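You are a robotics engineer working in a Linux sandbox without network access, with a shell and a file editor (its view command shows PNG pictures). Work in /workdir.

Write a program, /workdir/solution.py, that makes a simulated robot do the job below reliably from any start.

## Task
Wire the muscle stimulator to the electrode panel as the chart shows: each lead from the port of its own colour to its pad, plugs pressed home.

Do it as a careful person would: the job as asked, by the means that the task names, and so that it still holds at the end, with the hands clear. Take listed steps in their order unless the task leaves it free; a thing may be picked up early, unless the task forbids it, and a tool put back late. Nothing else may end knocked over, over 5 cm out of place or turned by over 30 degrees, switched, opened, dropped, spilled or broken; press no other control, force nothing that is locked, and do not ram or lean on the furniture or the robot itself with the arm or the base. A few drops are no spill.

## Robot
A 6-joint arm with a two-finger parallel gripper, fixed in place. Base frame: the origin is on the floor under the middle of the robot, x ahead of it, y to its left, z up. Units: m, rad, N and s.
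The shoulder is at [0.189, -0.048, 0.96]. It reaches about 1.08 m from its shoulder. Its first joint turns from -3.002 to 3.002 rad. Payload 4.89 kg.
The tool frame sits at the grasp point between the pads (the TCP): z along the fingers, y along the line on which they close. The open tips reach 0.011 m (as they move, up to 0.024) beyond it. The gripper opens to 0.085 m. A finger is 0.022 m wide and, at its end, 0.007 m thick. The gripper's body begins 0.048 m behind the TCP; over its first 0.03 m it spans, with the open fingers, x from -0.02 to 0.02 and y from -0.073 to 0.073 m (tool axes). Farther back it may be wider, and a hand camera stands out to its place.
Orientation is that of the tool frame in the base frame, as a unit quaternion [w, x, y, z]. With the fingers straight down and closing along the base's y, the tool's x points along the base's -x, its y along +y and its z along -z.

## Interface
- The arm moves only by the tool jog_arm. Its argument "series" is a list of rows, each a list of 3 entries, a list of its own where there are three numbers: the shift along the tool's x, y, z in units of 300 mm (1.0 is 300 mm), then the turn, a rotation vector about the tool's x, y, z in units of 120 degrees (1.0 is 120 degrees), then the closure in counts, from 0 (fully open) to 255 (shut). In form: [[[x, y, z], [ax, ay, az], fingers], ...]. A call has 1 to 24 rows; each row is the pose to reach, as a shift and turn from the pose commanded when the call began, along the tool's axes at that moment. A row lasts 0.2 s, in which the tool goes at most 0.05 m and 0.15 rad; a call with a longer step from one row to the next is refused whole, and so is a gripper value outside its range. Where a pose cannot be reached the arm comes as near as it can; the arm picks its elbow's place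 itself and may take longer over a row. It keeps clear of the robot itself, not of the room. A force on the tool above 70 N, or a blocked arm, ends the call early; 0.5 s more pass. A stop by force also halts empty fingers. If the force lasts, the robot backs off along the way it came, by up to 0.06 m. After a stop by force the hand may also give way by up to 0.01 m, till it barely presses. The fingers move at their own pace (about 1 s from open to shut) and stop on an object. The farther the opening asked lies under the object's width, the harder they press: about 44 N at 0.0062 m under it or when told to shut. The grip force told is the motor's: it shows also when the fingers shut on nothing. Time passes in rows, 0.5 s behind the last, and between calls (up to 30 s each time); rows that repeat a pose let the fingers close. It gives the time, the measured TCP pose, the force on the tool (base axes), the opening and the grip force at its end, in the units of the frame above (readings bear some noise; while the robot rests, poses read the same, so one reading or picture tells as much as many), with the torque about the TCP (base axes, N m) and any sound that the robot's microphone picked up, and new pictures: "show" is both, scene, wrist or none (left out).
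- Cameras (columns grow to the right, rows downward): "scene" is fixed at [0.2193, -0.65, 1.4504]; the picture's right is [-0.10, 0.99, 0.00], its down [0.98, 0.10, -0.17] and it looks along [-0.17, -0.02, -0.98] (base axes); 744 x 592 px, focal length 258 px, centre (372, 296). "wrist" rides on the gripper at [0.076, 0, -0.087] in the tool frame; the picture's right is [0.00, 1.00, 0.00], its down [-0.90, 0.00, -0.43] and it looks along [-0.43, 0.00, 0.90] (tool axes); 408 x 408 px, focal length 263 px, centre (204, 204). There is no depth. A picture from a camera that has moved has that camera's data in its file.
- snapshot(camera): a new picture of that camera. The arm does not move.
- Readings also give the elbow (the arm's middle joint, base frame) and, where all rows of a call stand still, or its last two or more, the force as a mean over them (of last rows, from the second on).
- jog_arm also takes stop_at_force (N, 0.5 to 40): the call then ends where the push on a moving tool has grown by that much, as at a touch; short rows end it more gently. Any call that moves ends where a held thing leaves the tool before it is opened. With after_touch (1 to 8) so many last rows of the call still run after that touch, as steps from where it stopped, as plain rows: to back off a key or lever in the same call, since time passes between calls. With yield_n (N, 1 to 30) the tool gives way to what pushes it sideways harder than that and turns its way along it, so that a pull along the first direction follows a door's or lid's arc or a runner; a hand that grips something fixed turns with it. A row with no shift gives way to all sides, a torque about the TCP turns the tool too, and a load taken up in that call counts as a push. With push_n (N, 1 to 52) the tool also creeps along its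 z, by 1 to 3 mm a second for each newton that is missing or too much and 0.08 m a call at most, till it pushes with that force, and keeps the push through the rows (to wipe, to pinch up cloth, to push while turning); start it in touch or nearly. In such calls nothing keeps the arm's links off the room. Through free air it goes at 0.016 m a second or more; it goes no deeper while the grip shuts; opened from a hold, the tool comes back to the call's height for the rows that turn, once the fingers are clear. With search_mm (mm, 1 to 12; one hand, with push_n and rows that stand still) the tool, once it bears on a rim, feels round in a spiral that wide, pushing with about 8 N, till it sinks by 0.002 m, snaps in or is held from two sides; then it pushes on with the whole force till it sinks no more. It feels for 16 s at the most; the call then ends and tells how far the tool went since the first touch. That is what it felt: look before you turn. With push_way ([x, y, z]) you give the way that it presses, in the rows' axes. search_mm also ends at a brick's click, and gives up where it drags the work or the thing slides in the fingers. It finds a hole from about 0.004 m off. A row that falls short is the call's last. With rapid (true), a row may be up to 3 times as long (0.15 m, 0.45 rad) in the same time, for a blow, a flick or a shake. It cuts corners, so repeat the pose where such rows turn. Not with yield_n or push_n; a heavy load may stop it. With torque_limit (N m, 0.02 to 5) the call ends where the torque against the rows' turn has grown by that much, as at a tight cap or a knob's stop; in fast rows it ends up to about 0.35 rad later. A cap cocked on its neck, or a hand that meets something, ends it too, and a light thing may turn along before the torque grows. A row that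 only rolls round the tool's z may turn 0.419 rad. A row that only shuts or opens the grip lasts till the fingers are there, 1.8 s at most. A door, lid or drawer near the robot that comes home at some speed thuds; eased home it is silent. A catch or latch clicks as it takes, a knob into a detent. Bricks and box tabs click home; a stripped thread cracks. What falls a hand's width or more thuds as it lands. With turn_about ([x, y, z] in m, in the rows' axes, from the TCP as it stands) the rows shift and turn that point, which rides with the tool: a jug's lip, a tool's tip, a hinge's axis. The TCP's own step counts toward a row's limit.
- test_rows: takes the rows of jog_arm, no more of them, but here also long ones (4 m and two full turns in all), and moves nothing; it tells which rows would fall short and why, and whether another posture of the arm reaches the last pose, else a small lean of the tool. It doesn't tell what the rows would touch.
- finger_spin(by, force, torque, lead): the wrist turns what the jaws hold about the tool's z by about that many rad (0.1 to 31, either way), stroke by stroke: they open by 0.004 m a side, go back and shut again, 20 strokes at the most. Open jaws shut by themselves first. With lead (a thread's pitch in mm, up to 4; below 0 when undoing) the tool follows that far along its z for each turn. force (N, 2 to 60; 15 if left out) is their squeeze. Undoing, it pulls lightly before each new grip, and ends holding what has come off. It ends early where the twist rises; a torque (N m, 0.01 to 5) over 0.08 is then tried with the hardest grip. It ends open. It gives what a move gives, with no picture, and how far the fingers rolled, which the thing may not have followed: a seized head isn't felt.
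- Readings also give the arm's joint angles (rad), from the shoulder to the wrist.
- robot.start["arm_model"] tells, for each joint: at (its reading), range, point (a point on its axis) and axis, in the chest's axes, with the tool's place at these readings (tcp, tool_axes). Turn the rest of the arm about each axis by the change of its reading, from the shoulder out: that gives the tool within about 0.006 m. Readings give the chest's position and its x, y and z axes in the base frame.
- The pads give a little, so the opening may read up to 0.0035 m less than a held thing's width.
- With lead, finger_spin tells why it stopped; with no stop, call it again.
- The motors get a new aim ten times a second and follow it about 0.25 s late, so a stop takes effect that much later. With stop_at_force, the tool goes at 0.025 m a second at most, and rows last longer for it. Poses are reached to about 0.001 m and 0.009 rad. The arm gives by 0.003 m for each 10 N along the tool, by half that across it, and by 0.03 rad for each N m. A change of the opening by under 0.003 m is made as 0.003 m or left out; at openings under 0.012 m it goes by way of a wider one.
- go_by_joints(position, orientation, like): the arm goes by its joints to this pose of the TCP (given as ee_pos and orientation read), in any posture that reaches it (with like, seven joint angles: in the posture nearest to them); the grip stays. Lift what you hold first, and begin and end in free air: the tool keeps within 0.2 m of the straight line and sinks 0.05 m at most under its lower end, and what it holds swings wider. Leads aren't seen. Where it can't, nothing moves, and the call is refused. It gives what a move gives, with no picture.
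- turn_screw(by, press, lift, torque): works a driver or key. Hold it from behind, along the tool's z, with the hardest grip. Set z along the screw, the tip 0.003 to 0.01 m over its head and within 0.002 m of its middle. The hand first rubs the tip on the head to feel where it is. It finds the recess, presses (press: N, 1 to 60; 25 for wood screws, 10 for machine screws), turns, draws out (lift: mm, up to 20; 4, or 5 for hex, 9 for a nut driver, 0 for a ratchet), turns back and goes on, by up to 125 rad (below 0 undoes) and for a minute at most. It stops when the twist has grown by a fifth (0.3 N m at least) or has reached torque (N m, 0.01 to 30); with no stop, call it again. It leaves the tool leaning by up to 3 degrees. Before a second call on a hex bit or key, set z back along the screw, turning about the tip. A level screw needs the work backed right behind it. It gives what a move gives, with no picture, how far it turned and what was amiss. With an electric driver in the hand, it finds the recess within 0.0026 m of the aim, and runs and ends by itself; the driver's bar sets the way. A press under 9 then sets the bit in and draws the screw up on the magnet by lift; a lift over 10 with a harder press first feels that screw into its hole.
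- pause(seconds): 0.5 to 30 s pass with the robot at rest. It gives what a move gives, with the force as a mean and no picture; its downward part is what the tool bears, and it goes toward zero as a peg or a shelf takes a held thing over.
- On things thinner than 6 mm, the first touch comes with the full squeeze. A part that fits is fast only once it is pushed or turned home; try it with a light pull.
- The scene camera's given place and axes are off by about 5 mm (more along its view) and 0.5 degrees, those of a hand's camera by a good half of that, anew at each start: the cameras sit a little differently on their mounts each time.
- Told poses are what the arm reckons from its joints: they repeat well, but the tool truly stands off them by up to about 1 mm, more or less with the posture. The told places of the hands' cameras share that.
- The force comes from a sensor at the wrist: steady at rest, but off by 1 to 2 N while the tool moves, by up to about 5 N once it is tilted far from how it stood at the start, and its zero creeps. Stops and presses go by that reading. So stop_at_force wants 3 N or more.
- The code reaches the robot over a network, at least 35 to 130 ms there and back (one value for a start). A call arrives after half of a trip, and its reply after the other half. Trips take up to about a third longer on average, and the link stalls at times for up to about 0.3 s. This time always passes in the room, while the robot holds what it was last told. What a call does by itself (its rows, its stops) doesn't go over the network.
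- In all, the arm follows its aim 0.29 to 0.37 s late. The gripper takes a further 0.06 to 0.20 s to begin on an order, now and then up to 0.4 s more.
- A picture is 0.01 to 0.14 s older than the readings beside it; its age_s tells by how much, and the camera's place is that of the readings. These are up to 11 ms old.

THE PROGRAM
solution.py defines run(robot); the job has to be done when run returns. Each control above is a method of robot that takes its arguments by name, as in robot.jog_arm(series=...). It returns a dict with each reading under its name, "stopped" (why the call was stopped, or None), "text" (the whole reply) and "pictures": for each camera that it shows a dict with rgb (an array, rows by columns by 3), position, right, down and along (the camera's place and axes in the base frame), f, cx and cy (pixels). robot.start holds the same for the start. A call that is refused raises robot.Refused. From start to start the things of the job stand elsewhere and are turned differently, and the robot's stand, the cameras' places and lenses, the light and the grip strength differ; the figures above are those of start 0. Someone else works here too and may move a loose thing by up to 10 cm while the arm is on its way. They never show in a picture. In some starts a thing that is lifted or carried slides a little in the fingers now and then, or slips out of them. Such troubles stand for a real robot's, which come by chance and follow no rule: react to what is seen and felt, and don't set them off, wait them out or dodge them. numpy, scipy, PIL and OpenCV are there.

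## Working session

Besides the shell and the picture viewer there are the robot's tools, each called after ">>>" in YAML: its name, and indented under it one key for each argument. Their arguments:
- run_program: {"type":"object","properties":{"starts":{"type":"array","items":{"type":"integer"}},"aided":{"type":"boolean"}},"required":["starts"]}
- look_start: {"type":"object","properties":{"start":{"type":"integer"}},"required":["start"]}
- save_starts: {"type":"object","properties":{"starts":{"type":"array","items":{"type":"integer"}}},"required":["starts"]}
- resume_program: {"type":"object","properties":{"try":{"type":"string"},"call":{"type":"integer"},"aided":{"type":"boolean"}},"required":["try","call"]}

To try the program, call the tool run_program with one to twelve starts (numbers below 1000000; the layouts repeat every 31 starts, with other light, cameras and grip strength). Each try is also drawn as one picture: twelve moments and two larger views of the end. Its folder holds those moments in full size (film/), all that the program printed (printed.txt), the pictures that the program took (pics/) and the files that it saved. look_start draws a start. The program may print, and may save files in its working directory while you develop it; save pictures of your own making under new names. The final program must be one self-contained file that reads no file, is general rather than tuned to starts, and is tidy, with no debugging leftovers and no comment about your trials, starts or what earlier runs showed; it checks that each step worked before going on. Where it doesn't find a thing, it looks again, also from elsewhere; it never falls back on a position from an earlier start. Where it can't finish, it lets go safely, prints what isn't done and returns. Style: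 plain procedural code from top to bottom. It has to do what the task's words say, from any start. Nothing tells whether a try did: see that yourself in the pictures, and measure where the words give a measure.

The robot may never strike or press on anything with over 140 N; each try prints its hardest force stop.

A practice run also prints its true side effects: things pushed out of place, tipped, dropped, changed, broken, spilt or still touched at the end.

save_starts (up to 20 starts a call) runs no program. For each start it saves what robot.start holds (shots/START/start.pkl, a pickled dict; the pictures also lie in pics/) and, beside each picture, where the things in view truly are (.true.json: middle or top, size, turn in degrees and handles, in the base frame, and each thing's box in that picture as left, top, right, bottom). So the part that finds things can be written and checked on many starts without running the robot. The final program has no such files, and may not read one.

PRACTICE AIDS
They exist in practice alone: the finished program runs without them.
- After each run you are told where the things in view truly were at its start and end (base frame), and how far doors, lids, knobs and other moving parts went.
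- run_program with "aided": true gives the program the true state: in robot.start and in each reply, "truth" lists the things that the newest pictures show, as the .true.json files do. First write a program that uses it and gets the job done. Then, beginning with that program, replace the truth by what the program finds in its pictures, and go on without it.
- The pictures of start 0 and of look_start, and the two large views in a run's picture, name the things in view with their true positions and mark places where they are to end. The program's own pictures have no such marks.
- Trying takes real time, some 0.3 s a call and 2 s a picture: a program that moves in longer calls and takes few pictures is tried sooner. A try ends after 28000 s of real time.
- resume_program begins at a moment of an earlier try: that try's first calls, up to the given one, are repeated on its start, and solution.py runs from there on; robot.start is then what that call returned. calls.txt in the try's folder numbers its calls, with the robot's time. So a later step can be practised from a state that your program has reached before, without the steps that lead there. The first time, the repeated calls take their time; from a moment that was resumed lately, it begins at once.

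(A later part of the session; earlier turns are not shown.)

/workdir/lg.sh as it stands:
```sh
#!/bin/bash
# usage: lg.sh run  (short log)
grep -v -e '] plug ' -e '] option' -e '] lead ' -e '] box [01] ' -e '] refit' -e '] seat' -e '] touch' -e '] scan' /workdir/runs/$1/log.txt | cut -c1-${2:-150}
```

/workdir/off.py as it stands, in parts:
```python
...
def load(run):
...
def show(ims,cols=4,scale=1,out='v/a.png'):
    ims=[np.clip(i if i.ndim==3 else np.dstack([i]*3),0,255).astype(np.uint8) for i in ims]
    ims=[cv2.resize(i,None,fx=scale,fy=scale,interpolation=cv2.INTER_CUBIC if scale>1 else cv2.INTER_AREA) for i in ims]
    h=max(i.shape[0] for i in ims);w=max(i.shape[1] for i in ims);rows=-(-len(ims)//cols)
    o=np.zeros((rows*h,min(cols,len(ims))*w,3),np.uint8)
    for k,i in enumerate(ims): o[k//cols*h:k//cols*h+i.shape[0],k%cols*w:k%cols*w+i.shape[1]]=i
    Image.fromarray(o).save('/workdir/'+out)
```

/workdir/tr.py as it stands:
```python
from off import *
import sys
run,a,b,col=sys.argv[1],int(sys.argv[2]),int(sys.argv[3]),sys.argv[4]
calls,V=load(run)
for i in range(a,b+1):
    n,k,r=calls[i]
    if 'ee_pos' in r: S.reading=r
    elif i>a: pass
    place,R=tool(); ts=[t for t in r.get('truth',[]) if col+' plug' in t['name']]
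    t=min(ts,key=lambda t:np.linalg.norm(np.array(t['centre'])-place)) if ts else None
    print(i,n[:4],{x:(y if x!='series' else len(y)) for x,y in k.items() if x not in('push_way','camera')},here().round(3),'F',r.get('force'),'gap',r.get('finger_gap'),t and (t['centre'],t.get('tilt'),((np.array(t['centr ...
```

```bash
cd /workdir; python3 res.py 048 | cut -c1-600; python3 snaps.py 048
```

```text
048_start155 [408] real time 1725 cpu 44 | grip ['31.2'] | run-ups ['0.03', '0.025', '0.02'] | extra probes 0 | home -0.5..0.3
     394:AGAIN (
048_start156 [409] real time 1568 cpu 52 | grip ['43.1'] | run-ups [] | extra probes 0 | home -0.3..0.3
     309:FLATTENED
048_start157 [409] real time 1606 cpu 46 | grip ['24.6'] | run-ups [] | extra probes 0 | home -1.2..0.4
     223:FLATTENED 395:AGAIN (
     [(402, 'stopped in row 1: the held thing left the tool; the commanded pose is ')]
048_start158 [434] real time 1667 cpu 55 | grip ['24.4'] | run-ups [] | extra probes 0 | home -0.2..0.4
     141:shift 269:shift
048_start159 [421] real time 1711 cpu 50 | grip ['38.4'] | run-ups ['0.015'] | extra probes 0 | home 0.0..0.4
     37:shift [414] check (0, 3) 0.23 0.47
048_start161 [476] real time 1928 cpu 60 | grip ['45.3'] | run-ups ['0.03'] | extra probes 0 | home -0.2..2.6
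     77:shift 130:shift 442:AGAIN ( 454:COMB 464:COMB
048_start162 [412] real time 1412 cpu 48 | grip ['28.7'] | run-ups [] | extra probes 0 | home -0.1..0.5
     71:shift
048_start163 [399] real time 1507 cpu 42 | grip ['42.6'] | run-ups ['0.02', '0.015'] | extra probes 0 | home 0.2..1.2
     154:FLATTENED
048_start165 [440] real time 1526 cpu 56 | grip ['36.2'] | run-ups [] | extra probes 0 | home 0.2..0.8
     39:shift 97:shift
048_start166 [426] real time 1484 cpu 53 | grip ['33.2'] | run-ups [] | extra probes 0 | home 0.1..0.6
     77:shift
048_start167 [416] real time 1510 cpu 48 | grip ['32.8'] | run-ups [] | extra probes 0 | home -0.1..0.4
     70:shift
048_start168 [396] real time 1445 cpu 44 | grip ['25.0'] | run-ups ['0.005'] | extra probes 0 | home 0.1..0.4
048_start163 379 [0, 1, 3] 0.0003 [0] [0.0033, 0.0011, 0.0012] (0.001, 7) 7
(True, 0.0, 0) 78
(True, 0.0, 1) 40
(True, 0.001, 1) 1
(True, 0.001, 3) 1
```

```bash
cd /workdir && ./lg.sh 048_start163 130 | sed -n '/^\[36[0-9]\] CHOICE/,$p' | head -14; python3 tr.py 048_start163 374 389 green | cut -c1-200; tail -22 runs/048_start161/log.txt | grep -v "box" | cut -c1-100; python3 tr.py 048_start161 443 472 green | awk '{print}' | cut -c1-200 | sed -n '2p;6,10p;13p;17,20p;27,30p'; python3 - <<'E'
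from off import *
ims=[]
for r,cs in (('048_start163',(358,375,396)),('048_start161',(441,476))):
    calls,V=load(r)
    for a in cs:
        i=min(V,key=lambda k:abs(k-a)); im=np.clip(255*(V[i].rgb/255)**0.7,0,255).astype(np.uint8).copy(); cv2.putText(im,r+' '+str(i),(4,14),0,.5,(255,255,255),1); ims.append(im)
show(ims,3,1.25)
E
```

```text
[360] CHOICE 0 (1, 3) (0.61, (0.027), 0.0, 0.0022, (1.4))
[360] travel 2.9 1
[371] gap 0.0135 43.2 [-0.7, -0.2, 2.5]
[372] approach 1.4 turn 0.0 run-up 0.015 2
[374] check (1, 2) 0.64 0.36
[374] hover False slide 0.0005 0.17 [-0.0017  0.      0.0241]
[376] swept [ 0.0004  0.0001 -0.     -0.0034 -0.0049] [-1.6, -0.6, -3.5] None
[378] probe 0 0 0.0028 [-1.9, -0.7, 13.5]
[379] pushed 0.0003 True [-0.5, 0.6, 24.0] 0.0135
[385] collar 0.0073 [-0.9, -0.5, -3.4]
[386] loaded 0.0011 [-2.6, -0.3, 29.0] 0.0073
[387] home 0.0012 [-1.0, -1.2, 5.7] 0.0073
[394] check (0, 0) 0.64 0.36
[394] check (0, 1) 0.64 0.36
374 snap {} [ 0.591 -0.492  1.158  1.695  0.224] F None gap None ([0.526, -0.483, 0.842], 1, array([-54., -63., 312.])) [] 
375 jog_ {'series': 4} [ 0.524 -0.462  0.813  1.694 -0.951] F [-1.4, -0.7, -4.0] gap 0.0135 ([0.526, -0.483, 0.801], 1, array([-2., -0., 24.])) [] 
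376 jog_ {'series': 2, 'stop_at_force': 10} [ 0.526 -0.477  0.811  1.691 -0.961] F [-1.6, -0.6, -3.5] gap 0.0135 ([0.529, -0.497, 0.799], 0, array([-2.,  1., 24.])) [] 
377 jog_ {'series': 3} [ 0.525 -0.478  0.811  1.693 -0.957] F [-1.4, -0.3, -3.7] gap 0.0135 ([0.528, -0.498, 0.799], 1, array([-2.,  0., 24.])) [] 
378 jog_ {'series': 8, 'push_n': 14.0} [ 0.526 -0.476  0.8    1.688 -0.979] F [-1.9, -0.7, 13.5] gap 0.0135 ([0.528, -0.497, 0.789], 1, array([-2., -0., 24.])) [] 
379 jog_ {'series': 4, 'push_n': 26} [ 0.526 -0.476  0.798  1.688 -0.991] F [-0.5, 0.6, 24.0] gap 0.0135 ([0.528, -0.497, 0.786], 2, array([-2., -0., 24.])) ['heard: snap'] 
380 jog_ {'series': 4, 'push_n': 2} [ 0.526 -0.477  0.799  1.69  -0.968] F [-1.0, -0.8, 4.1] gap 0.0135 ([0.528, -0.497, 0.787], 0, array([-2., -0., 24.])) [] 
381 jog_ {'series': 1} [ 0.526 -0.476  0.8    1.69  -0.976] F [-1.1, -0.3, -4.0] gap 0.0225 ([0.528, -0.496, 0.789], 5, array([-2., -0., 23.])) [] 
382 jog_ {'series': 3} [ 0.526 -0.485  0.827  1.697 -0.947] F [-1.4, -0.7, -4.0] gap 0.0225 ([0.528, -0.496, 0.789], 5, array([25.,  0., 31.])) [] 
383 jog_ {'series': 1} [ 0.526 -0.485  0.827  1.697 -0.95 ] F [-1.3, -0.5, -4.3] gap 0.0088 ([0.528, -0.496, 0.789], 5, array([25.,  0., 31.])) [] 
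384 jog_ {'series': 2, 'stop_at_force': 5} [ 0.526 -0.485  0.826  1.695 -0.951] F [-1.2, -0.6, -2.8] gap 0.0088 ([0.528, -0.495, 0.789], 6, array([24.,  0., 30.])) [] stopped in row 1: the force on th
385 jog_ {'series': 1} [ 0.526 -0.485  0.826  1.695 -0.951] F [-0.9, -0.5, -3.4] gap 0.0073 ([0.528, -0.495, 0.789], 6, array([24.,  0., 30.])) [] 
386 jog_ {'series': 4, 'push_n': 32} [ 0.527 -0.485  0.823  1.697 -0.975] F [-2.6, -0.3, 29.0] gap 0.0073 ([0.528, -0.496, 0.787], 6, array([24., -0., 30.])) [] 
387 jog_ {'series': 4, 'push_n': 6} [ 0.527 -0.485  0.823  1.697 -0.956] F [-1.0, -1.2, 5.7] gap 0.0073 ([0.528, -0.496, 0.787], 6, array([24., -0., 30.])) [] 
388 jog_ {'series': 1} [ 0.527 -0.485  0.823  1.699 -0.96 ] F [-1.6, -0.4, -4.0] gap 0.022 ([0.527, -0.495, 0.787], 7, array([24., -1., 29.])) [] 
389 jog_ {'series': 7} [ 0.514 -0.386  0.84   1.699 -0.952] F [-1.5, -1.1, -3.5] gap 0.022 ([0.527, -0.495, 0.787], 7, array([-20.,  -1., 120.])) [] 
[441] check (1, 0) 0.79 0.21
[441] check (1, 4) 0.77 0.23
[441] check (1, 1) 0.71 0.29
[442] AGAIN (1, 3) -0.0 0.1
[448] touch 0.0025 0.01 [-0.1, -0.3, 1.0]
[449] collar 0.0068 [0.7, -0.8, 0.1]
[450] loaded 0.0024 [-1.2, 2.7, 28.8] 0.0068
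[451] home 0.0026 [0.2, 0.2, 7.4] 0.0068
[454] COMB -1 0.0002 [0.6, -0.4, 0.6]
[458] touch 0.0027 0.01 [-0.3, 0.4, 1.6]
[459] collar 0.0068 [0.4, -0.1, 1.9]
[460] loaded 0.0023 [-1.2, 2.6, 29.3] 0.0068
[461] home 0.0025 [0.2, -0.5, 6.5] 0.0068
[464] COMB 1 0.0002 [0.1, 0.2, 0.9]
[468] touch -0.001 0.0136 [0.4, 0.2, -0.2]
[469] collar 0.0104 [1.2, -0.8, -0.7]
[470] loaded -0.0007 [-1.1, 2.0, 27.5] 0.0104
[471] home -0.0002 [-0.4, 1.8, 6.4] 0.0076
[476] FILLED 10
[476] real time 1928 cpu 60
444 jog_ {'series': 3, 'stop_at_force': 8} [ 0.492 -0.605  0.833  1.666 -0.789] F [-0.3, 0.4, -0.3] gap 0.022 ([0.494, -0.614, 0.787], 3, array([26.,  1., 38.])) [] 
448 jog_ {'series': 2, 'stop_at_force': 5} [ 0.492 -0.605  0.827  1.666 -0.79 ] F [-0.1, -0.3, 1.0] gap 0.01 ([0.493, -0.615, 0.786], 0, array([22.,  0., 36.])) [] stopped in row 2: the force on the t
449 jog_ {'series': 1} [ 0.492 -0.606  0.827  1.666 -0.79 ] F [0.7, -0.8, 0.1] gap 0.0068 ([0.493, -0.615, 0.786], 1, array([23.,  0., 36.])) [] 
450 jog_ {'series': 4, 'push_n': 32} [ 0.492 -0.605  0.827  1.664 -0.814] F [-1.2, 2.7, 28.8] gap 0.0068 ([0.493, -0.615, 0.786], 0, array([23., -0., 35.])) [] 
451 jog_ {'series': 4, 'push_n': 6} [ 0.492 -0.606  0.827  1.666 -0.797] F [0.2, 0.2, 7.4] gap 0.0068 ([0.493, -0.615, 0.786], 0, array([23.,  0., 36.])) [] 
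452 jog_ {'series': 1} [ 0.492 -0.605  0.827  1.665 -0.798] F [0.3, 0.5, -0.4] gap 0.022 ([0.493, -0.615, 0.786], 0, array([23.,  0., 36.])) [] 
455 jog_ {'series': 3, 'stop_at_force': 12} [ 0.493 -0.621  0.798  1.664 -0.786] F [-0.3, 0.3, -0.7] gap 0.022 ([0.493, -0.615, 0.786], 0, array([13.,  1.,  4.])) [] 
459 jog_ {'series': 1} [ 0.492 -0.605  0.827  1.668 -0.792] F [0.4, -0.1, 1.9] gap 0.0068 ([0.493, -0.615, 0.786], 1, array([22.,  0., 36.])) [] 
460 jog_ {'series': 4, 'push_n': 32} [ 0.492 -0.605  0.827  1.665 -0.814] F [-1.2, 2.6, 29.3] gap 0.0068 ([0.493, -0.615, 0.786], 0, array([23., -0., 35.])) [] 
461 jog_ {'series': 4, 'push_n': 6} [ 0.492 -0.605  0.827  1.666 -0.798] F [0.2, -0.5, 6.5] gap 0.0068 ([0.493, -0.615, 0.786], 0, array([23.,  0., 36.])) [] 
462 jog_ {'series': 1} [ 0.492 -0.605  0.827  1.666 -0.797] F [-0.1, 0.2, 0.0] gap 0.022 ([0.493, -0.615, 0.786], 0, array([22.,  0., 36.])) [] 
469 jog_ {'series': 1} [ 0.492 -0.605  0.824  1.667 -0.794] F [1.2, -0.8, -0.7] gap 0.0104 ([0.494, -0.615, 0.787], 3, array([20.,  0., 33.])) [] 
470 jog_ {'series': 4, 'push_n': 32} [ 0.492 -0.605  0.824  1.663 -0.819] F [-1.1, 2.0, 27.5] gap 0.0104 ([0.494, -0.615, 0.786], 3, array([20.,  0., 34.])) [] 
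471 jog_ {'series': 4, 'push_n': 6} [ 0.492 -0.605  0.824  1.666 -0.804] F [-0.4, 1.8, 6.4] gap 0.0076 ([0.493, -0.615, 0.786], 1, array([21., -0., 34.])) [] 
472 jog_ {'series': 1} [ 0.492 -0.605  0.824  1.665 -0.794] F [-0.3, -0.4, -0.3] gap 0.0224 ([0.493, -0.615, 0.786], 1, array([20., -0., 33.])) [] 
```

View /workdir/v/a.png

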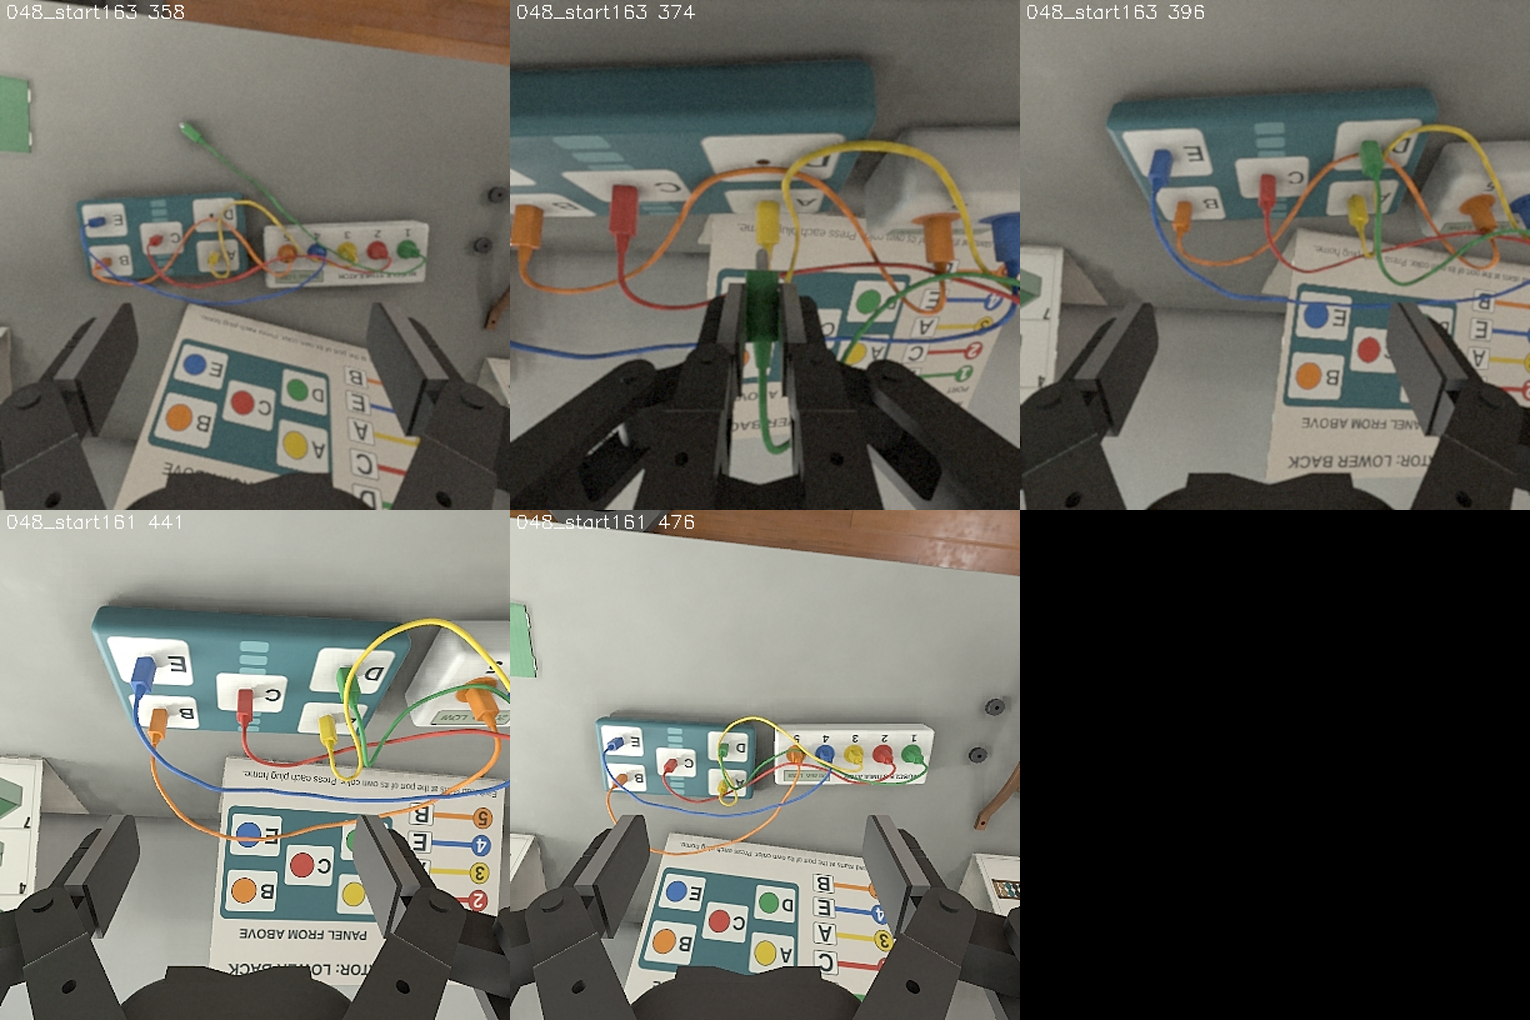

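```bash
cd /workdir && ls && wc -l parts/* && cat final.sh && cat build.sh && cat parts/e_work.py
```

```text
__pycache__
build.sh
cb.py
chk.py
clean.py
devwrap.py
ed.py
faults.py
final.sh
lg.sh
lib.py
lint.py
mont.py
mv.py
off.py
own.py
own2.py
parts
pb.py
pics
pops.py
res.py
runs
sh.py
shots
sl.py
snaps.py
solution.py
src.py
start0
t1.py
t2.py
t3.py
t4.py
t5.py
ti.py
tr.py
v
  264 parts/a_head.py
  304 parts/b_boxes.py
  227 parts/c_plugs.py
  145 parts/d_room.py
  798 parts/e_work.py
   25 parts/z_run.py
 1763 total
#!/bin/bash
cd /workdir; cat parts/*.py | grep -v -E '^\s*(if [^:]*: )?log\(' > clean.py; python3 -c "import ast;ast.parse(open('clean.py').read())" && cp clean.py solution.py; grep -n 'log(' solution.py; awk 'length>120{print FILENAME": "FNR": "length}' solution.py; wc -l solution.py
#!/bin/bash
cd /workdir; cat parts/*.py > src.py; cp devwrap.py solution.py; python3 -c "import ast;ast.parse(open('src.py').read())"


# ---------------------------------------------------------------- taking a plug

def within_reach(plug):
    """Whether a plug lies as near to its lead's other end, if that is plugged in, as the lead allows."""
    return all(np.linalg.norm(plug.centre - anchor) < LEAD_LENGTH + 0.04 for anchor in anchors(plug.colour))


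def believable(plug):
    """Whether a plug is within its lead's reach, and not where a close look has twice shown none."""
    missed = sum(np.linalg.norm(other.centre - plug.centre) < 0.012 for other in S.missed
                 if other.colour == plug.colour)
    return missed < 2 and within_reach(plug)


def follow_box(view, k):
    """Take over a box's new place if the picture shows that it has been moved; False if it does not show the box."""
    box = S.boxes[k]
    seen = locate_box(view, box, 0.13, 0.6)
    log("box", k, seen and (round(seen.score, 2), seen.top - box.top, round(wrap(seen.yaw - box.yaw), 3), list(seen.holes)))
    slack = 0.004 if seen and len(seen.holes) > 1 else 0.008
    if seen and (np.linalg.norm(seen.top - box.top) > slack or abs(wrap(seen.yaw - box.yaw)) > 12 * slack):
        log("BOX MOVED")
        S.boxes[k] = seen
    return seen is not None


def overview():
    """A picture of the whole bench, with the boxes' places brought up to date."""
    set_grip(OPEN)
    for _ in range(3):
        view = look(bench(0.0, 0.1), 0.52, S.front)
        if view:
            for k, box in enumerate(S.boxes):
                if follow_box(view, k) and S.boxes[k] is not box:
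                    near = look(S.boxes[k].top, 0.3, S.front)
                    S.boxes[k] = near and locate_box(near, S.boxes[k], 0.02, 0.12) or S.boxes[k]
            return view
        rise_clear()
    raise GiveUp("the arm cannot get over the bench")


def loose_plugs(views):
    """A map of the table, with the loose plugs that the views show."""
    chart = table_map([view for view in views if view], bench(0.0, 0.16), 0.52, 0.27)
    chart.plugs = []
    for colour in (colour for colour in range(5) if free_sockets(colour)):
        plugs = [measure_plug(plug, chart.views) for plug in spot_plugs(chart, colour)[:4]]
        log("plug", [(colour, plug.centre, round(plug.yaw, 2), round(plug.rise, 2), round(plug.roll, 2), round(plug.misfit, 2)) for plug in plugs if plug])
        plugs = [plug for plug in plugs if plug and believable(plug)]
        chart.plugs += sorted(plugs, key=lambda plug: plug.doubt)[:len(free_sockets(colour))]
    return chart


def survey():
    """Look for the loose plugs from nearby, and from more places if a lead shows none."""
    views = [overview()]
    begun = [colour for colour in range(5) if len(free_sockets(colour)) == 1]
    wanted = begun or [colour for colour in range(5) if free_sockets(colour)]
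    chart = table_map(views, bench(0.0, 0.16), 0.52, 0.27)
    spotted = [plug.centre for colour in wanted for plug in spot_plugs(chart, colour)[:len(free_sockets(colour))]
               if within_reach(plug)]
    aheads = [(centre - S.middle) @ level(S.front) for centre in spotted] or [0.18]
    targets = [bench(right, np.clip((min(aheads) + max(aheads)) / 2, 0.15, 0.3)) for right in (0.2, 0.0, -0.2)]
    views += [look(target, 0.33, S.front) for target in (spotted[:1] if begun and spotted else targets)]
    chart = loose_plugs(views)
    if set(wanted) - {plug.colour for plug in chart.plugs}:
        log("LOOK AGAIN")
        spots = (-0.36, 0.2), (-0.27, 0.0), (-0.09, 0.0), (0.09, 0.0), (0.27, 0.0), (0.36, 0.2), (0.0, 0.25)
        views += [look(bench(*spot), 0.33, S.front) for spot in spots]
        chart = loose_plugs(views)
    if S.known_table is None:
        things = [box.top for box in S.boxes] + [plug.centre for plug in chart.plugs]
        S.known_table = cv2.convexHull(np.float32(things)[:, :2].copy())
    return chart


def held_point(hold, along):
    """A point on the held plug's axis, in the tool's frame."""
    return hold.middle + along * np.array([np.sin(hold.angle), 0.0, np.cos(hold.angle)])


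def corner_pose(corner, heading, lean):
    """The pose whose fingertips have their lowest corner at a point."""
    pose = np.array([0.0, 0.0, 0.0, heading, lean])
    return shifted(pose, corner - axes(pose) @ [-PAD_HALF_WIDTH * np.sign(lean), 0.0, PAD_TIP])


def grasp_pose(plug, grasp):
    """The pose whose fingertips take the plug's body, clear of its front face and of what it lies on."""
    facing = np.sign(np.cos(grasp.skew))
    along = facing * (BODY_HALF - 0.004 - 2 * PAD_HALF_WIDTH * np.cos(grasp.lean)) + grasp.along
    corner = plug.centre + along * plug_axes(plug)[:, 0] + (grasp.lift - PLUG_HALF) * UP
    corner[2] = max(corner[2], ground(corner) + grasp.lift)
    return corner_pose(corner, plug.yaw + grasp.skew, max(0.01, grasp.lean + facing * np.clip(plug.rise, -0.3, 0.15)))


def foreign_gap(chart, others, point, yaw):
    """How near the leads of these other colours pass by the side of a point on a lead."""
    point = seen_at(chart, point, S.table + PLUG_HALF)
    row, column = cell_of(chart, point).round().astype(int)
    near = np.s_[max(row - 40, 0):max(row + 40, 0), max(column - 40, 0):max(column + 40, 0)]
    cells = chart.grid[near][chart.shares[near][..., others].sum(-1) > 0.5] - point
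    return abs(cells[abs(cells @ level(yaw)) < 0.012] @ level(yaw + np.pi / 2)).min(initial=1.0)


def room_at(pose, gap, plugs):
    """The hand's room at a grasp and how it crowds the standing leads; None if the arm cannot come down on it."""
    balls = body_balls(pose, gap)
    if balls is None or any(arm_posture(pose + [0, 0, 0.08, turn, 0]) is None for turn in (-0.03, 0.03)):
        return None
    room = hard_room(balls, [plug for plug in plugs if np.linalg.norm(plug.centre - pose[:3]) < 0.15])
    return 1500 * max(0.0, 0.004 - room) + 0.3 * brushing(balls) if room > 0.0008 else None


def plan_grasp(chart, plug, styles=((0.785, 0), (0.7, 0), (0.61, 0)), skews=(0.0, 0.1, -0.1, 0.18, -0.18),
               gaps=(0.027, 0.021), width=2 * PLUG_HALF, lifts=(0.0022, 0.0052)):
    """The best way to take a plug, of the styles (lean, shift towards the pin); None if the fingers find no room."""
    others = [other for other in chart.plugs
              if other.colour != plug.colour or np.linalg.norm(other.centre - plug.centre) > 0.008]
    loose = [colour for colour in range(5) if colour != plug.colour and free_sockets(colour)]
    grasps = []
    for (lean, along), gap, skew in itertools.product(styles, gaps, skews):
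        beside = foreign_gap(chart, loose, plug.centre + (along - 0.005) * level(plug.yaw), plug.yaw)
        crowded, askew = beside < gap / 2 + 0.009, abs(np.sin(skew))
        grasp = SimpleNamespace(lean=lean, along=along, gap=gap + 0.03 * askew, skew=skew, width=width,
                                lift=lifts[1] if crowded else lifts[0])
        price = room_at(grasp_pose(plug, grasp), grasp.gap, others)
        if price is not None and room_at(grasp_pose(plug, grasp), width, others) is not None:
            price += 8 * abs(styles[0][0] - lean) + 150 * abs(along) + 100 * (gaps[0] - gap)
            grasp.price = price + 15 * askew + 1.5 * crowded
            grasps.append(grasp)
    return min(grasps, key=lambda grasp: grasp.price, default=None)


def sight_again(plug, view):
    """The plug as a new picture shows it, or None if it no longer lies there."""
    near = table_map([view], on_plane(view, project(view, plug.centre), S.table + PLUG_HALF), 0.05, 0.05)
    for spotted in spot_plugs(near, plug.colour):
        centre = on_plane(view, project(view, spotted.centre), plug.centre[2])
        if np.linalg.norm(centre - plug.centre) < 0.012 and abs(wrap(spotted.yaw - plug.yaw)) < 0.4:
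            return SimpleNamespace(colour=plug.colour, centre=centre, yaw=spotted.yaw, rise=plug.rise, roll=plug.roll)
    fitted = fit_plug(plug, [view])
    return fitted if fitted.misfit < 0.2 and np.linalg.norm(fitted.centre - plug.centre) < 0.012 else None


def see_tilt(plug):
    """Bring a plug's pose up to date with a picture from its side, which shows how it is tilted."""
    view = look(plug.centre, 0.2, plug.yaw + np.pi / 2 * np.sign(wrap(S.front - plug.yaw)), 0.9)
    fitted = view and fit_plug(plug, [view] + plug.views[:2])
    log("TILT", plug.centre, round(plug.rise, 2), fitted and (fitted.centre, round(fitted.rise, 2), round(fitted.roll, 2), round(fitted.misfit, 2)))
    if fitted and fits(plug.colour, fitted.misfit):
        vars(plug).update(vars(fitted))


def holding(width=2 * PLUG_HALF):
    """Whether the fingers stand as wide as a plug's body, over its faces or over its edges, or as the part given."""
    return -0.0013 < S.reading["finger_gap"] - width < 0.0045


def rise_clear():
    move(shifted(here(), 0.08 * UP))


def make_hold(colour, centre, way):
    """How a plug with this middle and this way of its pin sits in the fingers as they stand."""
    place, R = tool()
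    return SimpleNamespace(colour=colour, middle=(centre - place) @ R * [1, 0, 1], taken_at=here(),
                           angle=np.arctan2(way @ R[:, 0], way @ R[:, 2]), anchors=anchors(colour))


def lay_flat(plug):
    """Press a plug that the fingers have caught by its edges against what it lies on, so that it rolls square."""
    before = here()[2]
    press(12, rows=6)
    press(1)
    lowest = ground(plug.centre) + max(PLUG_HALF, S.reading["finger_gap"] / 2)
    plug.centre[2] = max(plug.centre[2] + here()[2] - before, lowest)
    log("FLATTENED", S.reading["finger_gap"], round(here()[2] - before, 4))


def take(plug, grasp):
    """Take a plug off the table; how it sits in the fingers, or None."""
    set_grip(grip_for(grasp.gap))
    if not travel(shifted(grasp_pose(plug, grasp), 0.08 * UP)):
        return None
    views = plug.views[:1]
    for start, end in ((0.045, 0.018), (0.017, 0.0)):
        view = snapshot()
        seen = sight_again(plug, view)
        if seen is None:
            log("PLUG HAS GONE")
            S.missed.append(plug)
            rise_clear()
            return None
        views = [view] + (views if np.linalg.norm(seen.centre - plug.centre) < 0.004 else [])
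        plug = fit_plug(seen, views)
        log("refit", plug.centre, round(plug.yaw, 3), round(plug.rise, 2), round(plug.roll, 2), round(plug.misfit, 2), len(views))
        pose = grasp_pose(plug, grasp)
        if arm_posture(pose) is None or not move(shifted(pose, start * UP)):
            rise_clear()
            return None
        move(shifted(pose, end * UP), stop_at_force=6)
        if here()[2] > pose[2] + end + 0.003:
            log("BLOCKED", here() - unwound(pose), S.reading["force"], S.reading["stopped"])
            rise_clear()
            return None
    set_grip(SHUT)
    log("gap", S.reading["finger_gap"], S.reading["grip_force"], S.reading["force"])
    if S.reading["finger_gap"] > 2 * PLUG_HALF + 0.0002:
        lay_flat(plug)
    if not holding(grasp.width):
        set_grip(grip_for(grasp.gap))
        rise_clear()
        return None
    hold = make_hold(plug.colour, plug.centre, plug_axes(plug)[:, 0])
    log("seat", hold.middle, round(hold.angle, 3))
    move(shifted(here(), 0.06 * UP), step=0.025)
    return hold if holding(grasp.width) else None


def set_down(pose, hold=None):
    """Carry what the fingers hold to a pose on the table, and leave it there."""
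    if S.reading["finger_gap"] > 0.001:
        stops = best_way(here(), shifted(pose, 0.04 * UP), 2 * PLUG_HALF, hold)[1]
        if move(*stops, shifted(pose, 0.02 * UP), step=0.025):
            move(shifted(pose, 0.002 * UP), stop_at_force=4)
    set_grip(grip_for(0.024))
    rise_clear()


# ---------------------------------------------------------------- freeing a plug that is hemmed in

def on_table(point):
    """How far a point is within the part of the table on which things have been seen to lie."""
    return cv2.pointPolygonTest(S.known_table, tuple(point[:2]), True)


def overstretch(colour, point):
    """By how much a point is too far from where a lead is plugged in for its other plug to lie there at ease."""
    return sum(max(0.0, np.linalg.norm(point - anchor) - (LEAD_LENGTH - 0.08)) for anchor in anchors(colour))


def better_place(chart, plug, pose):
    """The pose in which the hand, holding on as at the given pose, lays the plug in the open; None if none."""
    rest = SimpleNamespace(**{**vars(chart), "plugs": [other for other in chart.plugs if other is not plug]})
    clutter = cv2.blur((~chart.bare & (chart.shares[..., plug.colour] < 0.1)).astype(np.float32), (45, 45))
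    along_bench = wrap(2 * (S.front + np.pi / 2 - plug.yaw)) / 2
    places = []
    for right, ahead in itertools.product(np.arange(-0.12, 0.121, 0.03), np.arange(0.06, 0.32, 0.02)):
        centre = bench((plug.centre - S.middle) @ level(S.front + np.pi / 2) + right, ahead, PLUG_HALF)
        moved = np.linalg.norm(centre - plug.centre)
        if moved > 0.025 and on_table(centre) > 0 and overstretch(plug.colour, centre) == 0:
            price = 30 * ndimage.map_coordinates(clutter, cell_of(chart, [centre]), order=0, cval=1.0)[0]
            price += 200 * max(0.0, 0.06 - box_distance(centre)) + 100 * max(0.0, 0.03 - on_table(centre)) + 30 * moved
            places += [(price + abs(turn), centre, turn) for turn in (0.0, along_bench / 2, along_bench)]
    options = []
    for price, centre, turn in sorted(places, key=lambda place: place[0])[:25]:
        laid = SimpleNamespace(colour=plug.colour, centre=centre, yaw=plug.yaw + turn, rise=0.0, roll=0.0)
        grasp = plan_grasp(rest, laid, skews=(0.0,))
        end = np.r_[centre + Rotation.from_rotvec(turn * UP).apply(pose[:3] - plug.centre), pose[3] + turn, pose[4]]
        end[2] = max(end[2], pose[2] - plug.centre[2] + centre[2], corner_pose(S.middle, 0.0, pose[4])[2])
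        room = room_at(end, 0.024, rest.plugs)
        if grasp and room is not None and abs(unwound(end)[3] - unwound(pose)[3]) < 2:
            options.append((price + grasp.price + room, end))
    log("place", options and min(options, key=lambda option: option[0])[1] - pose)
    return min(options, key=lambda option: option[0])[1] if options else None
< truncated lines 319-527 >
...    for out in (0.17, 0.11, 0.05):
            stage = shifted(hover, max(0.0, out - run_up) * level(heading) + 0.01 * UP)
            first, stops = best_way(here(), stage, 2 * PLUG_HALF, hold)
            last = hazard(line(stage, hover), 2 * PLUG_HALF, hold)
            trailing = 0 if hold.anchors else 40 * out
            ways.append((2 * price + first + last - trailing, heading, run_up, stops + [hover]))
    return min(ways, key=lambda way: way[0])


def stands(view, colour, where):
    """Whether a picture from a slant shows a plug's colour over its socket, as far as no other lead is in front."""
    side = level(bearing(camera(view)[0] - socket(*where)) + np.pi / 2)
    grid = socket(*where) + between(0.018 * UP, 0.028 * UP, 6)[:, None] + between(-0.01 * side, 0.01 * side, 11)
    coloured = colour_shares(sample(view, tint(view), grid)[0]) > 0.4
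    log("check", where, round(coloured[..., colour].mean(), 2), round((~coloured.any(-1)).mean(), 2))
    return coloured[..., colour].mean() > 0.1 + 0.4 * (~coloured.any(-1)).mean()


def box_shows(view, k):
    """Whether a picture shows a box where it is believed to be, by its holes or its plugs, or else where it now is."""
    standing = [colour for colour in range(5) if sockets_of(colour)[k] in S.filled]
    return (find_holes(view, S.boxes[k]) or follow_box(view, k)
            or any(stands(view, colour, sockets_of(colour)[k]) for colour in standing))


def fouling(view, colour, hole, heading):
    """If the held plug's own lead hangs by the hole, the heading at which it would run right under the pin."""
    grid = plane_grid(hole, heading, 0.03, 0.022, 0.001)
    shades, seen = sample(view, tint(view), grid)
    own = seen & (colour_shares(shades)[..., colour] > 0.5) & (project(view, grid)[..., 1] < view.centre[1])
    off_ring = np.linalg.norm(grid - socket(0, colour), axis=-1) > 0.018
    aside = (grid[own & off_ring] - hole) @ level(heading + np.pi / 2)
    return heading + aside.mean() / 0.04 if len(aside) > 40 else None


def hover_over(hold, where, cables):
    """Carry the held plug to above its socket, with its own lead clear of it; the picture, heading and run-up."""
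    fouled = []
    for _ in range(4):
        price, heading, run_up, stops = plan_approach(hold, where, cables, fouled)
        log("approach", round(price, 1), "turn", round(wrap(heading - S.front), 2), "run-up", round(run_up, 3), len(stops))
        if price > 400 or not move(*stops, step=0.025) or not holding():
            log("CARRY STOPPED", S.reading["stopped"], S.reading["finger_gap"])
            return None
        view, box = snapshot(), S.boxes[where[0]]
        if not box_shows(view, where[0]) and S.tries[hold.colour] < 3:
            log("BOX UNSEEN")
            return None
        if S.boxes[where[0]] is box:
            foul = fouling(view, hold.colour, socket(*where), heading)
            if foul is None or len(fouled) == 2:
                return view, heading, run_up
            log("FOULED", round(wrap(foul - S.front), 2))
            fouled.append(foul)
    return None


def draw_up(by):
    move(shifted(here(), by * UP), step=0.02)


def standing_out(hold, hole):
    """How far the held plug is from home, by the place of the fingers."""
    place, R = tool()
    return (place + R @ hold.middle - hole)[2] - BODY_HALF


def aim(view, hold, where):
    """From above a socket, see where it is and whether the plug has slid in the fingers."""
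    place, R = tool()
    posed = place + R @ hold.middle, R @ Rotation.from_rotvec([0, hold.angle - np.pi / 2, 0]).as_matrix()
    slide, misfit = slide_along(outline_patch(view, hold.colour, *posed, 0.012, held=True), *posed)
    hold.middle = held_point(hold, slide - 0.0007 if abs(slide - 0.0007) > 0.0012 else 0.0)
    pixel = find_holes(view, S.boxes[where[0]]).get(where[1])
    hole = socket(*where) if pixel is None else on_plane(view, pixel, socket(*where)[2])
    log("hover", pixel is not None and hole - socket(*where), "slide", round(slide, 4), round(misfit, 2), hold.middle)
    if not -0.003 < slide < 0.008 or not fits(hold.colour, misfit):
        return None
    return hole if np.linalg.norm(hole - socket(*where)) > 0.0025 else socket(*where)


def come_in(hold, hole, heading, run_up):
    """Bring the pin in low over the run-up, to just above the hole."""
    above = pin_pose(hold, hole + 0.003 * UP, heading)
    if not move(shifted(above, run_up * level(heading) + 0.002 * UP), step=0.02):
        return False
    if run_up:
        move(above, stop_at_force=10)
        log("swept", here() - unwound(above), S.reading["force"], S.reading["stopped"])
    return (here() - above)[:3] @ level(heading) < 0.004


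def probe(hold, hole, heading):
    """Try the pin on and about the hole with light, straight pushes; how far ahead it sank in, or None."""
    offsets = [(0, 0), (3, 0), (-3, 0), (6, 0), (-6, 0), *itertools.product((1.5, -1.5), (2.5, -2.5)), (9, 0), (-9, 0)]
    felt, flat = {}, PIN_LENGTH - 0.0003
    for _ in range(len(offsets) + 2):
        deep = [offset for offset in felt if felt[offset] < flat - SUNK]
        if not deep and not offsets:
            break
        ahead, aside = offset = min(deep, key=felt.get) if deep else offsets.pop(0)
        spot = hole + 0.001 * (ahead * level(heading) + aside * level(heading + np.pi / 2))
        above = pin_pose(hold, spot + (max(flat, PIN_LENGTH) - PIN_LENGTH + 0.003) * UP, heading)
        if not move(above, above, step=0.02) or not holding():
            break
        press(min(14.0, 0.52 * S.reading["grip_force"]), rows=8)
        felt[offset] = standing_out(hold, hole)
        log("probe", ahead, aside, round(felt[offset], 4), S.reading["force"])
        if felt[offset] < flat - SUNK:
            return 0.001 * ahead if holding() and felt[offset] > -0.004 else None
        flat = sorted(felt.values())[-2:][0]
        draw_up(0.009)
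    return None


def held_sideways():
    """Whether the socket keeps the plug from following a slight sideways move, as it does once the pin is well in."""
    start = here()[:3]
    jog([[[0, 0.003 / 0.3, 0], [0, 0, 0], S.grip]] * 2)
    followed = np.linalg.norm(here()[:3] - start)
    log("sideways", round(followed, 4), S.reading["force"])
    jog([[[0, -0.003 / 0.3, 0], [0, 0, 0], S.grip]] * 2)
    return followed < 0.002


def press_shoulders(hole, heading, lean):
    """Press a standing plug down with the fingertips on its top, braced on its collar; how far it then stands out."""
    top = corner_pose(hole + 2 * BODY_HALF * UP, heading, lean)
    move(shifted(top, 0.009 * UP), step=0.02)
    set_grip(grip_for(0.0095))
    for _ in range(2):
        move(shifted(top, -0.007 * UP), stop_at_force=5)
        log("touch", round(here()[2] - top[2], 4), S.reading["finger_gap"], S.reading["force"])
        if here()[2] < top[2] + 0.004:
            break
    if here()[2] > top[2] - 0.004:
        set_grip(SHUT)
        log("collar", S.reading["finger_gap"], S.reading["force"])
        press(32)
        log("loaded", round(here()[2] - top[2], 4), S.reading["force"], S.reading["finger_gap"])
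        press(LIGHT_TOUCH)
    out = here()[2] - top[2]
    log("home", round(out, 4), S.reading["force"], S.reading["finger_gap"])
    set_grip(grip_for(0.022))
    return out


def comb(hole, heading, lean, way):
    """Draw the open fingertips past a standing plug's foot, to take out a lead that is caught under it."""
    start = corner_pose(hole - way * 0.011 * level(heading), heading, lean)
    move(shifted(start, 0.012 * UP), step=0.02)
    move(shifted(start, -0.003 * UP), stop_at_force=4)
    felt = here()[2] - start[2]
    log("COMB", way, round(felt, 4), S.reading["force"])
    start[2] += min(felt, 0.003) + 0.0013
    move(start, shifted(start, way * 0.027 * level(heading)), stop_at_force=12)
    return felt


def back_off(heading):
    pose = here()
    move(shifted(pose, 0.004 * UP), shifted(pose, 0.03 * level(heading) + 0.01 * UP),
         shifted(pose, 0.1 * level(heading) + 0.02 * UP), step=0.025)


def press_home(hole, heading):
    """Let go of a plug that stands in its socket and press it home; how far it stands out in the end."""
    side, lean = level(heading + np.pi / 2), here()[4]
    hole = hole + (here()[:3] - hole) @ side * side
    set_grip(grip_for(0.022))
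    out = press_shoulders(hole, heading, lean)
    for way in (-1, 1, -1, 1):
        if out < HOME_WITHIN:
            break
        felt = comb(hole, heading, lean, way)
        out = press_shoulders(hole, heading, lean) - (felt if abs(felt) < 0.002 else 0.0)
    return out


def plug_in(hold, where, cables):
    """Carry the held plug to its socket and press it home; True if it sits there."""
    arrival = hover_over(hold, where, cables)
    if arrival is None:
        return False
    view, heading, run_up = arrival
    hole = aim(view, hold, where)
    if hole is None:
        return False
    spot, snaps = hole + S.habit[where[0]] * level(heading), S.heard["snap"]
    ahead = probe(hold, spot, heading) if come_in(hold, spot, heading, run_up) else None
    if ahead is not None:
        press(26)
        log("pushed", round(standing_out(hold, hole), 4), S.heard["snap"] > snaps, S.reading["force"], S.reading["finger_gap"])
        press(2)
        if S.heard["snap"] > snaps or held_sideways():
            S.habit[where[0]] += 0.4 * ahead
            out = press_home(hole, heading)
            back_off(heading)
            if out > -0.004 or S.heard["snap"] > snaps:
                S.filled[where] = out
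            return where in S.filled
    draw_up(0.022)
    move(shifted(here(), 0.025 * UP + 0.03 * level(heading)), step=0.02)
    return False


def press_again(where):
    """Feel whether a plug still stands in its socket: press it home if it does, and strike it off if not."""
    def way_in(heading):
        top = corner_pose(hole + (2 * BODY_HALF + 0.009) * UP, heading, -np.pi / 4)
        return line(shifted(top, 0.06 * level(heading) + 0.02 * UP), top, 0.015)

    hole, out = socket(*where), S.filled.pop(where)
    heading = S.front + min(TURNS, key=lambda turn: hazard(way_in(S.front + turn), 0.022) + 3 * abs(turn))
    set_grip(grip_for(0.022))
    log("AGAIN", where, round(heading - S.front, 2), round(hazard(way_in(heading), 0.022), 1))
    if travel(way_in(heading)[0]):
        if move(way_in(heading)[-1], stop_at_force=8):
            out = press_home(hole, heading)
        back_off(heading)
    if out > -0.004:
        S.filled[where] = out


def brushed(where):
    """Whether a later plug went in close behind this one, so that the hand had to pass over it."""
    order = list(S.filled)
    offsets = [socket(*where) - socket(*later) for later in order[order.index(where) + 1:]]
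    return any(offset @ level(S.front) > 0.03 and np.linalg.norm(offset) < 0.075 for offset in offsets)


def check_plugs():
    """Look at the plugs, and feel those that do not show or were brushed; all of them if one was heard to come out."""
    overview()
    doubted = [where for where in S.filled if S.heard["pop"] or brushed(where)]
    for k, box in enumerate(S.boxes):
        unseen = [colour for colour in range(5) if sockets_of(colour)[k] not in doubted]
        for turn, slant in ((0.0, 0.8), (-0.5, 1.0), (0.5, 0.7)):
            view = unseen and look(box.top, 0.3, S.front + turn, slant)
            unseen = [colour for colour in unseen if not (view and stands(view, colour, sockets_of(colour)[k]))]
        doubted += [sockets_of(colour)[k] for colour in unseen]
    S.heard.clear()
    for where in sorted(doubted, key=lambda where: socket(*where) @ level(S.front)):
        press_again(where)


# ---------------------------------------------------------------- the job

def choose(chart):
    """The next lead, with its plug, socket and grasp: one once begun, else one that lies on top, back pads first."""
    options = []
    for colour in (colour for colour in range(5) if free_sockets(colour) and S.tries[colour] < MOST_TRIES):
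        sockets, plugs = free_sockets(colour), [plug for plug in chart.plugs if plug.colour == colour]
        port, pad = (socket(*where) for where in sockets_of(colour))
        price = 120 * (pad - S.boxes[1].top) @ level(S.front) - 2 * colour
        price += 2 * max(0, S.tries[colour] - 1) + 200 * (S.tries[colour] >= PUT_OFF)
        if len(sockets) == 1:
            price -= 100
        else:
            hidden = covered_length(chart, plugs) if len(plugs) == 2 else 1.5
            log("lead", colour, "hidden", round(hidden, 2))
            price += 15 * np.clip(hidden - 0.7, 0, 2.5) + 0.1 * hidden
        if not plugs:
            options.append((price + 40, colour, None, None, None))
            continue
        end = S.tries[colour] // 4 % len(plugs)
        plug = sorted(plugs, key=lambda plug: plug.centre @ (pad - port))[end]
        grasp = plan_grasp(chart, plug)
        log("option", colour, round(price, 1), grasp)
        options.append((price + (min(grasp.price, 3) if grasp else 3), colour, plug, sockets[end], grasp))
    return min(options, key=lambda option: option[0])[1:] if options else None


def work_on(chart, colour, plug, where, grasp):
    """Plug a plug in, or move it to where that can be done; True if it is home."""
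    log("CHOICE", colour, where, grasp and (grasp.lean, round(grasp.gap, 3), grasp.skew, grasp.lift, round(grasp.price, 1)))
    if plug is None:
        haul_in(chart, colour)
        return False
    if S.tries[colour] > 1 or plug.centre[2] - ground(plug.centre) > PLUG_HALF + 0.0015:
        see_tilt(plug)
        grasp = plan_grasp(chart, plug)
    if grasp is None or grasp.price > 7 or plug.rise < -0.9 or S.fumbles[colour] > 1:
        S.fumbles[colour] = 0
        shift_plug(chart, plug)
        return False
    cables = overhanging(where, colour)
    hold = take(plug, grasp)
    if hold and plug_in(hold, where, cables):
        return True
    log("FAILED")
    S.fumbles[colour] += 1
    if hold and S.grip == SHUT:
        set_down(hold.taken_at, hold)
    return False


def wire():
    """Plug in one plug after the other, until a last look finds them all in place or nothing more helps."""
    for _ in range(MOST_ROUNDS):
        if len(S.filled) == 10:
            check_plugs()
        if len(S.filled) == 10:
            return
        chart = survey()
        choice = choose(chart)
        if choice is None:
            log("NO CHOICE")
            return
        colour = choice[0]
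        S.tries[colour] += 1
        if work_on(chart, *choice):
            S.tries, S.shifts = [min(tries, PUT_OFF) for tries in S.tries], Counter()
            S.tries[colour] = S.fumbles[colour] = 0


def let_go():
    """Lower whatever the fingers hold till it touches, release it, and lift the hand away."""
    if S.grip == SHUT and S.reading["finger_gap"] > 0.001:
        move(np.r_[here()[:2], S.table + 0.02, here()[3:]], stop_at_force=4)
    set_grip(grip_for(0.03))
    rise_clear()
```

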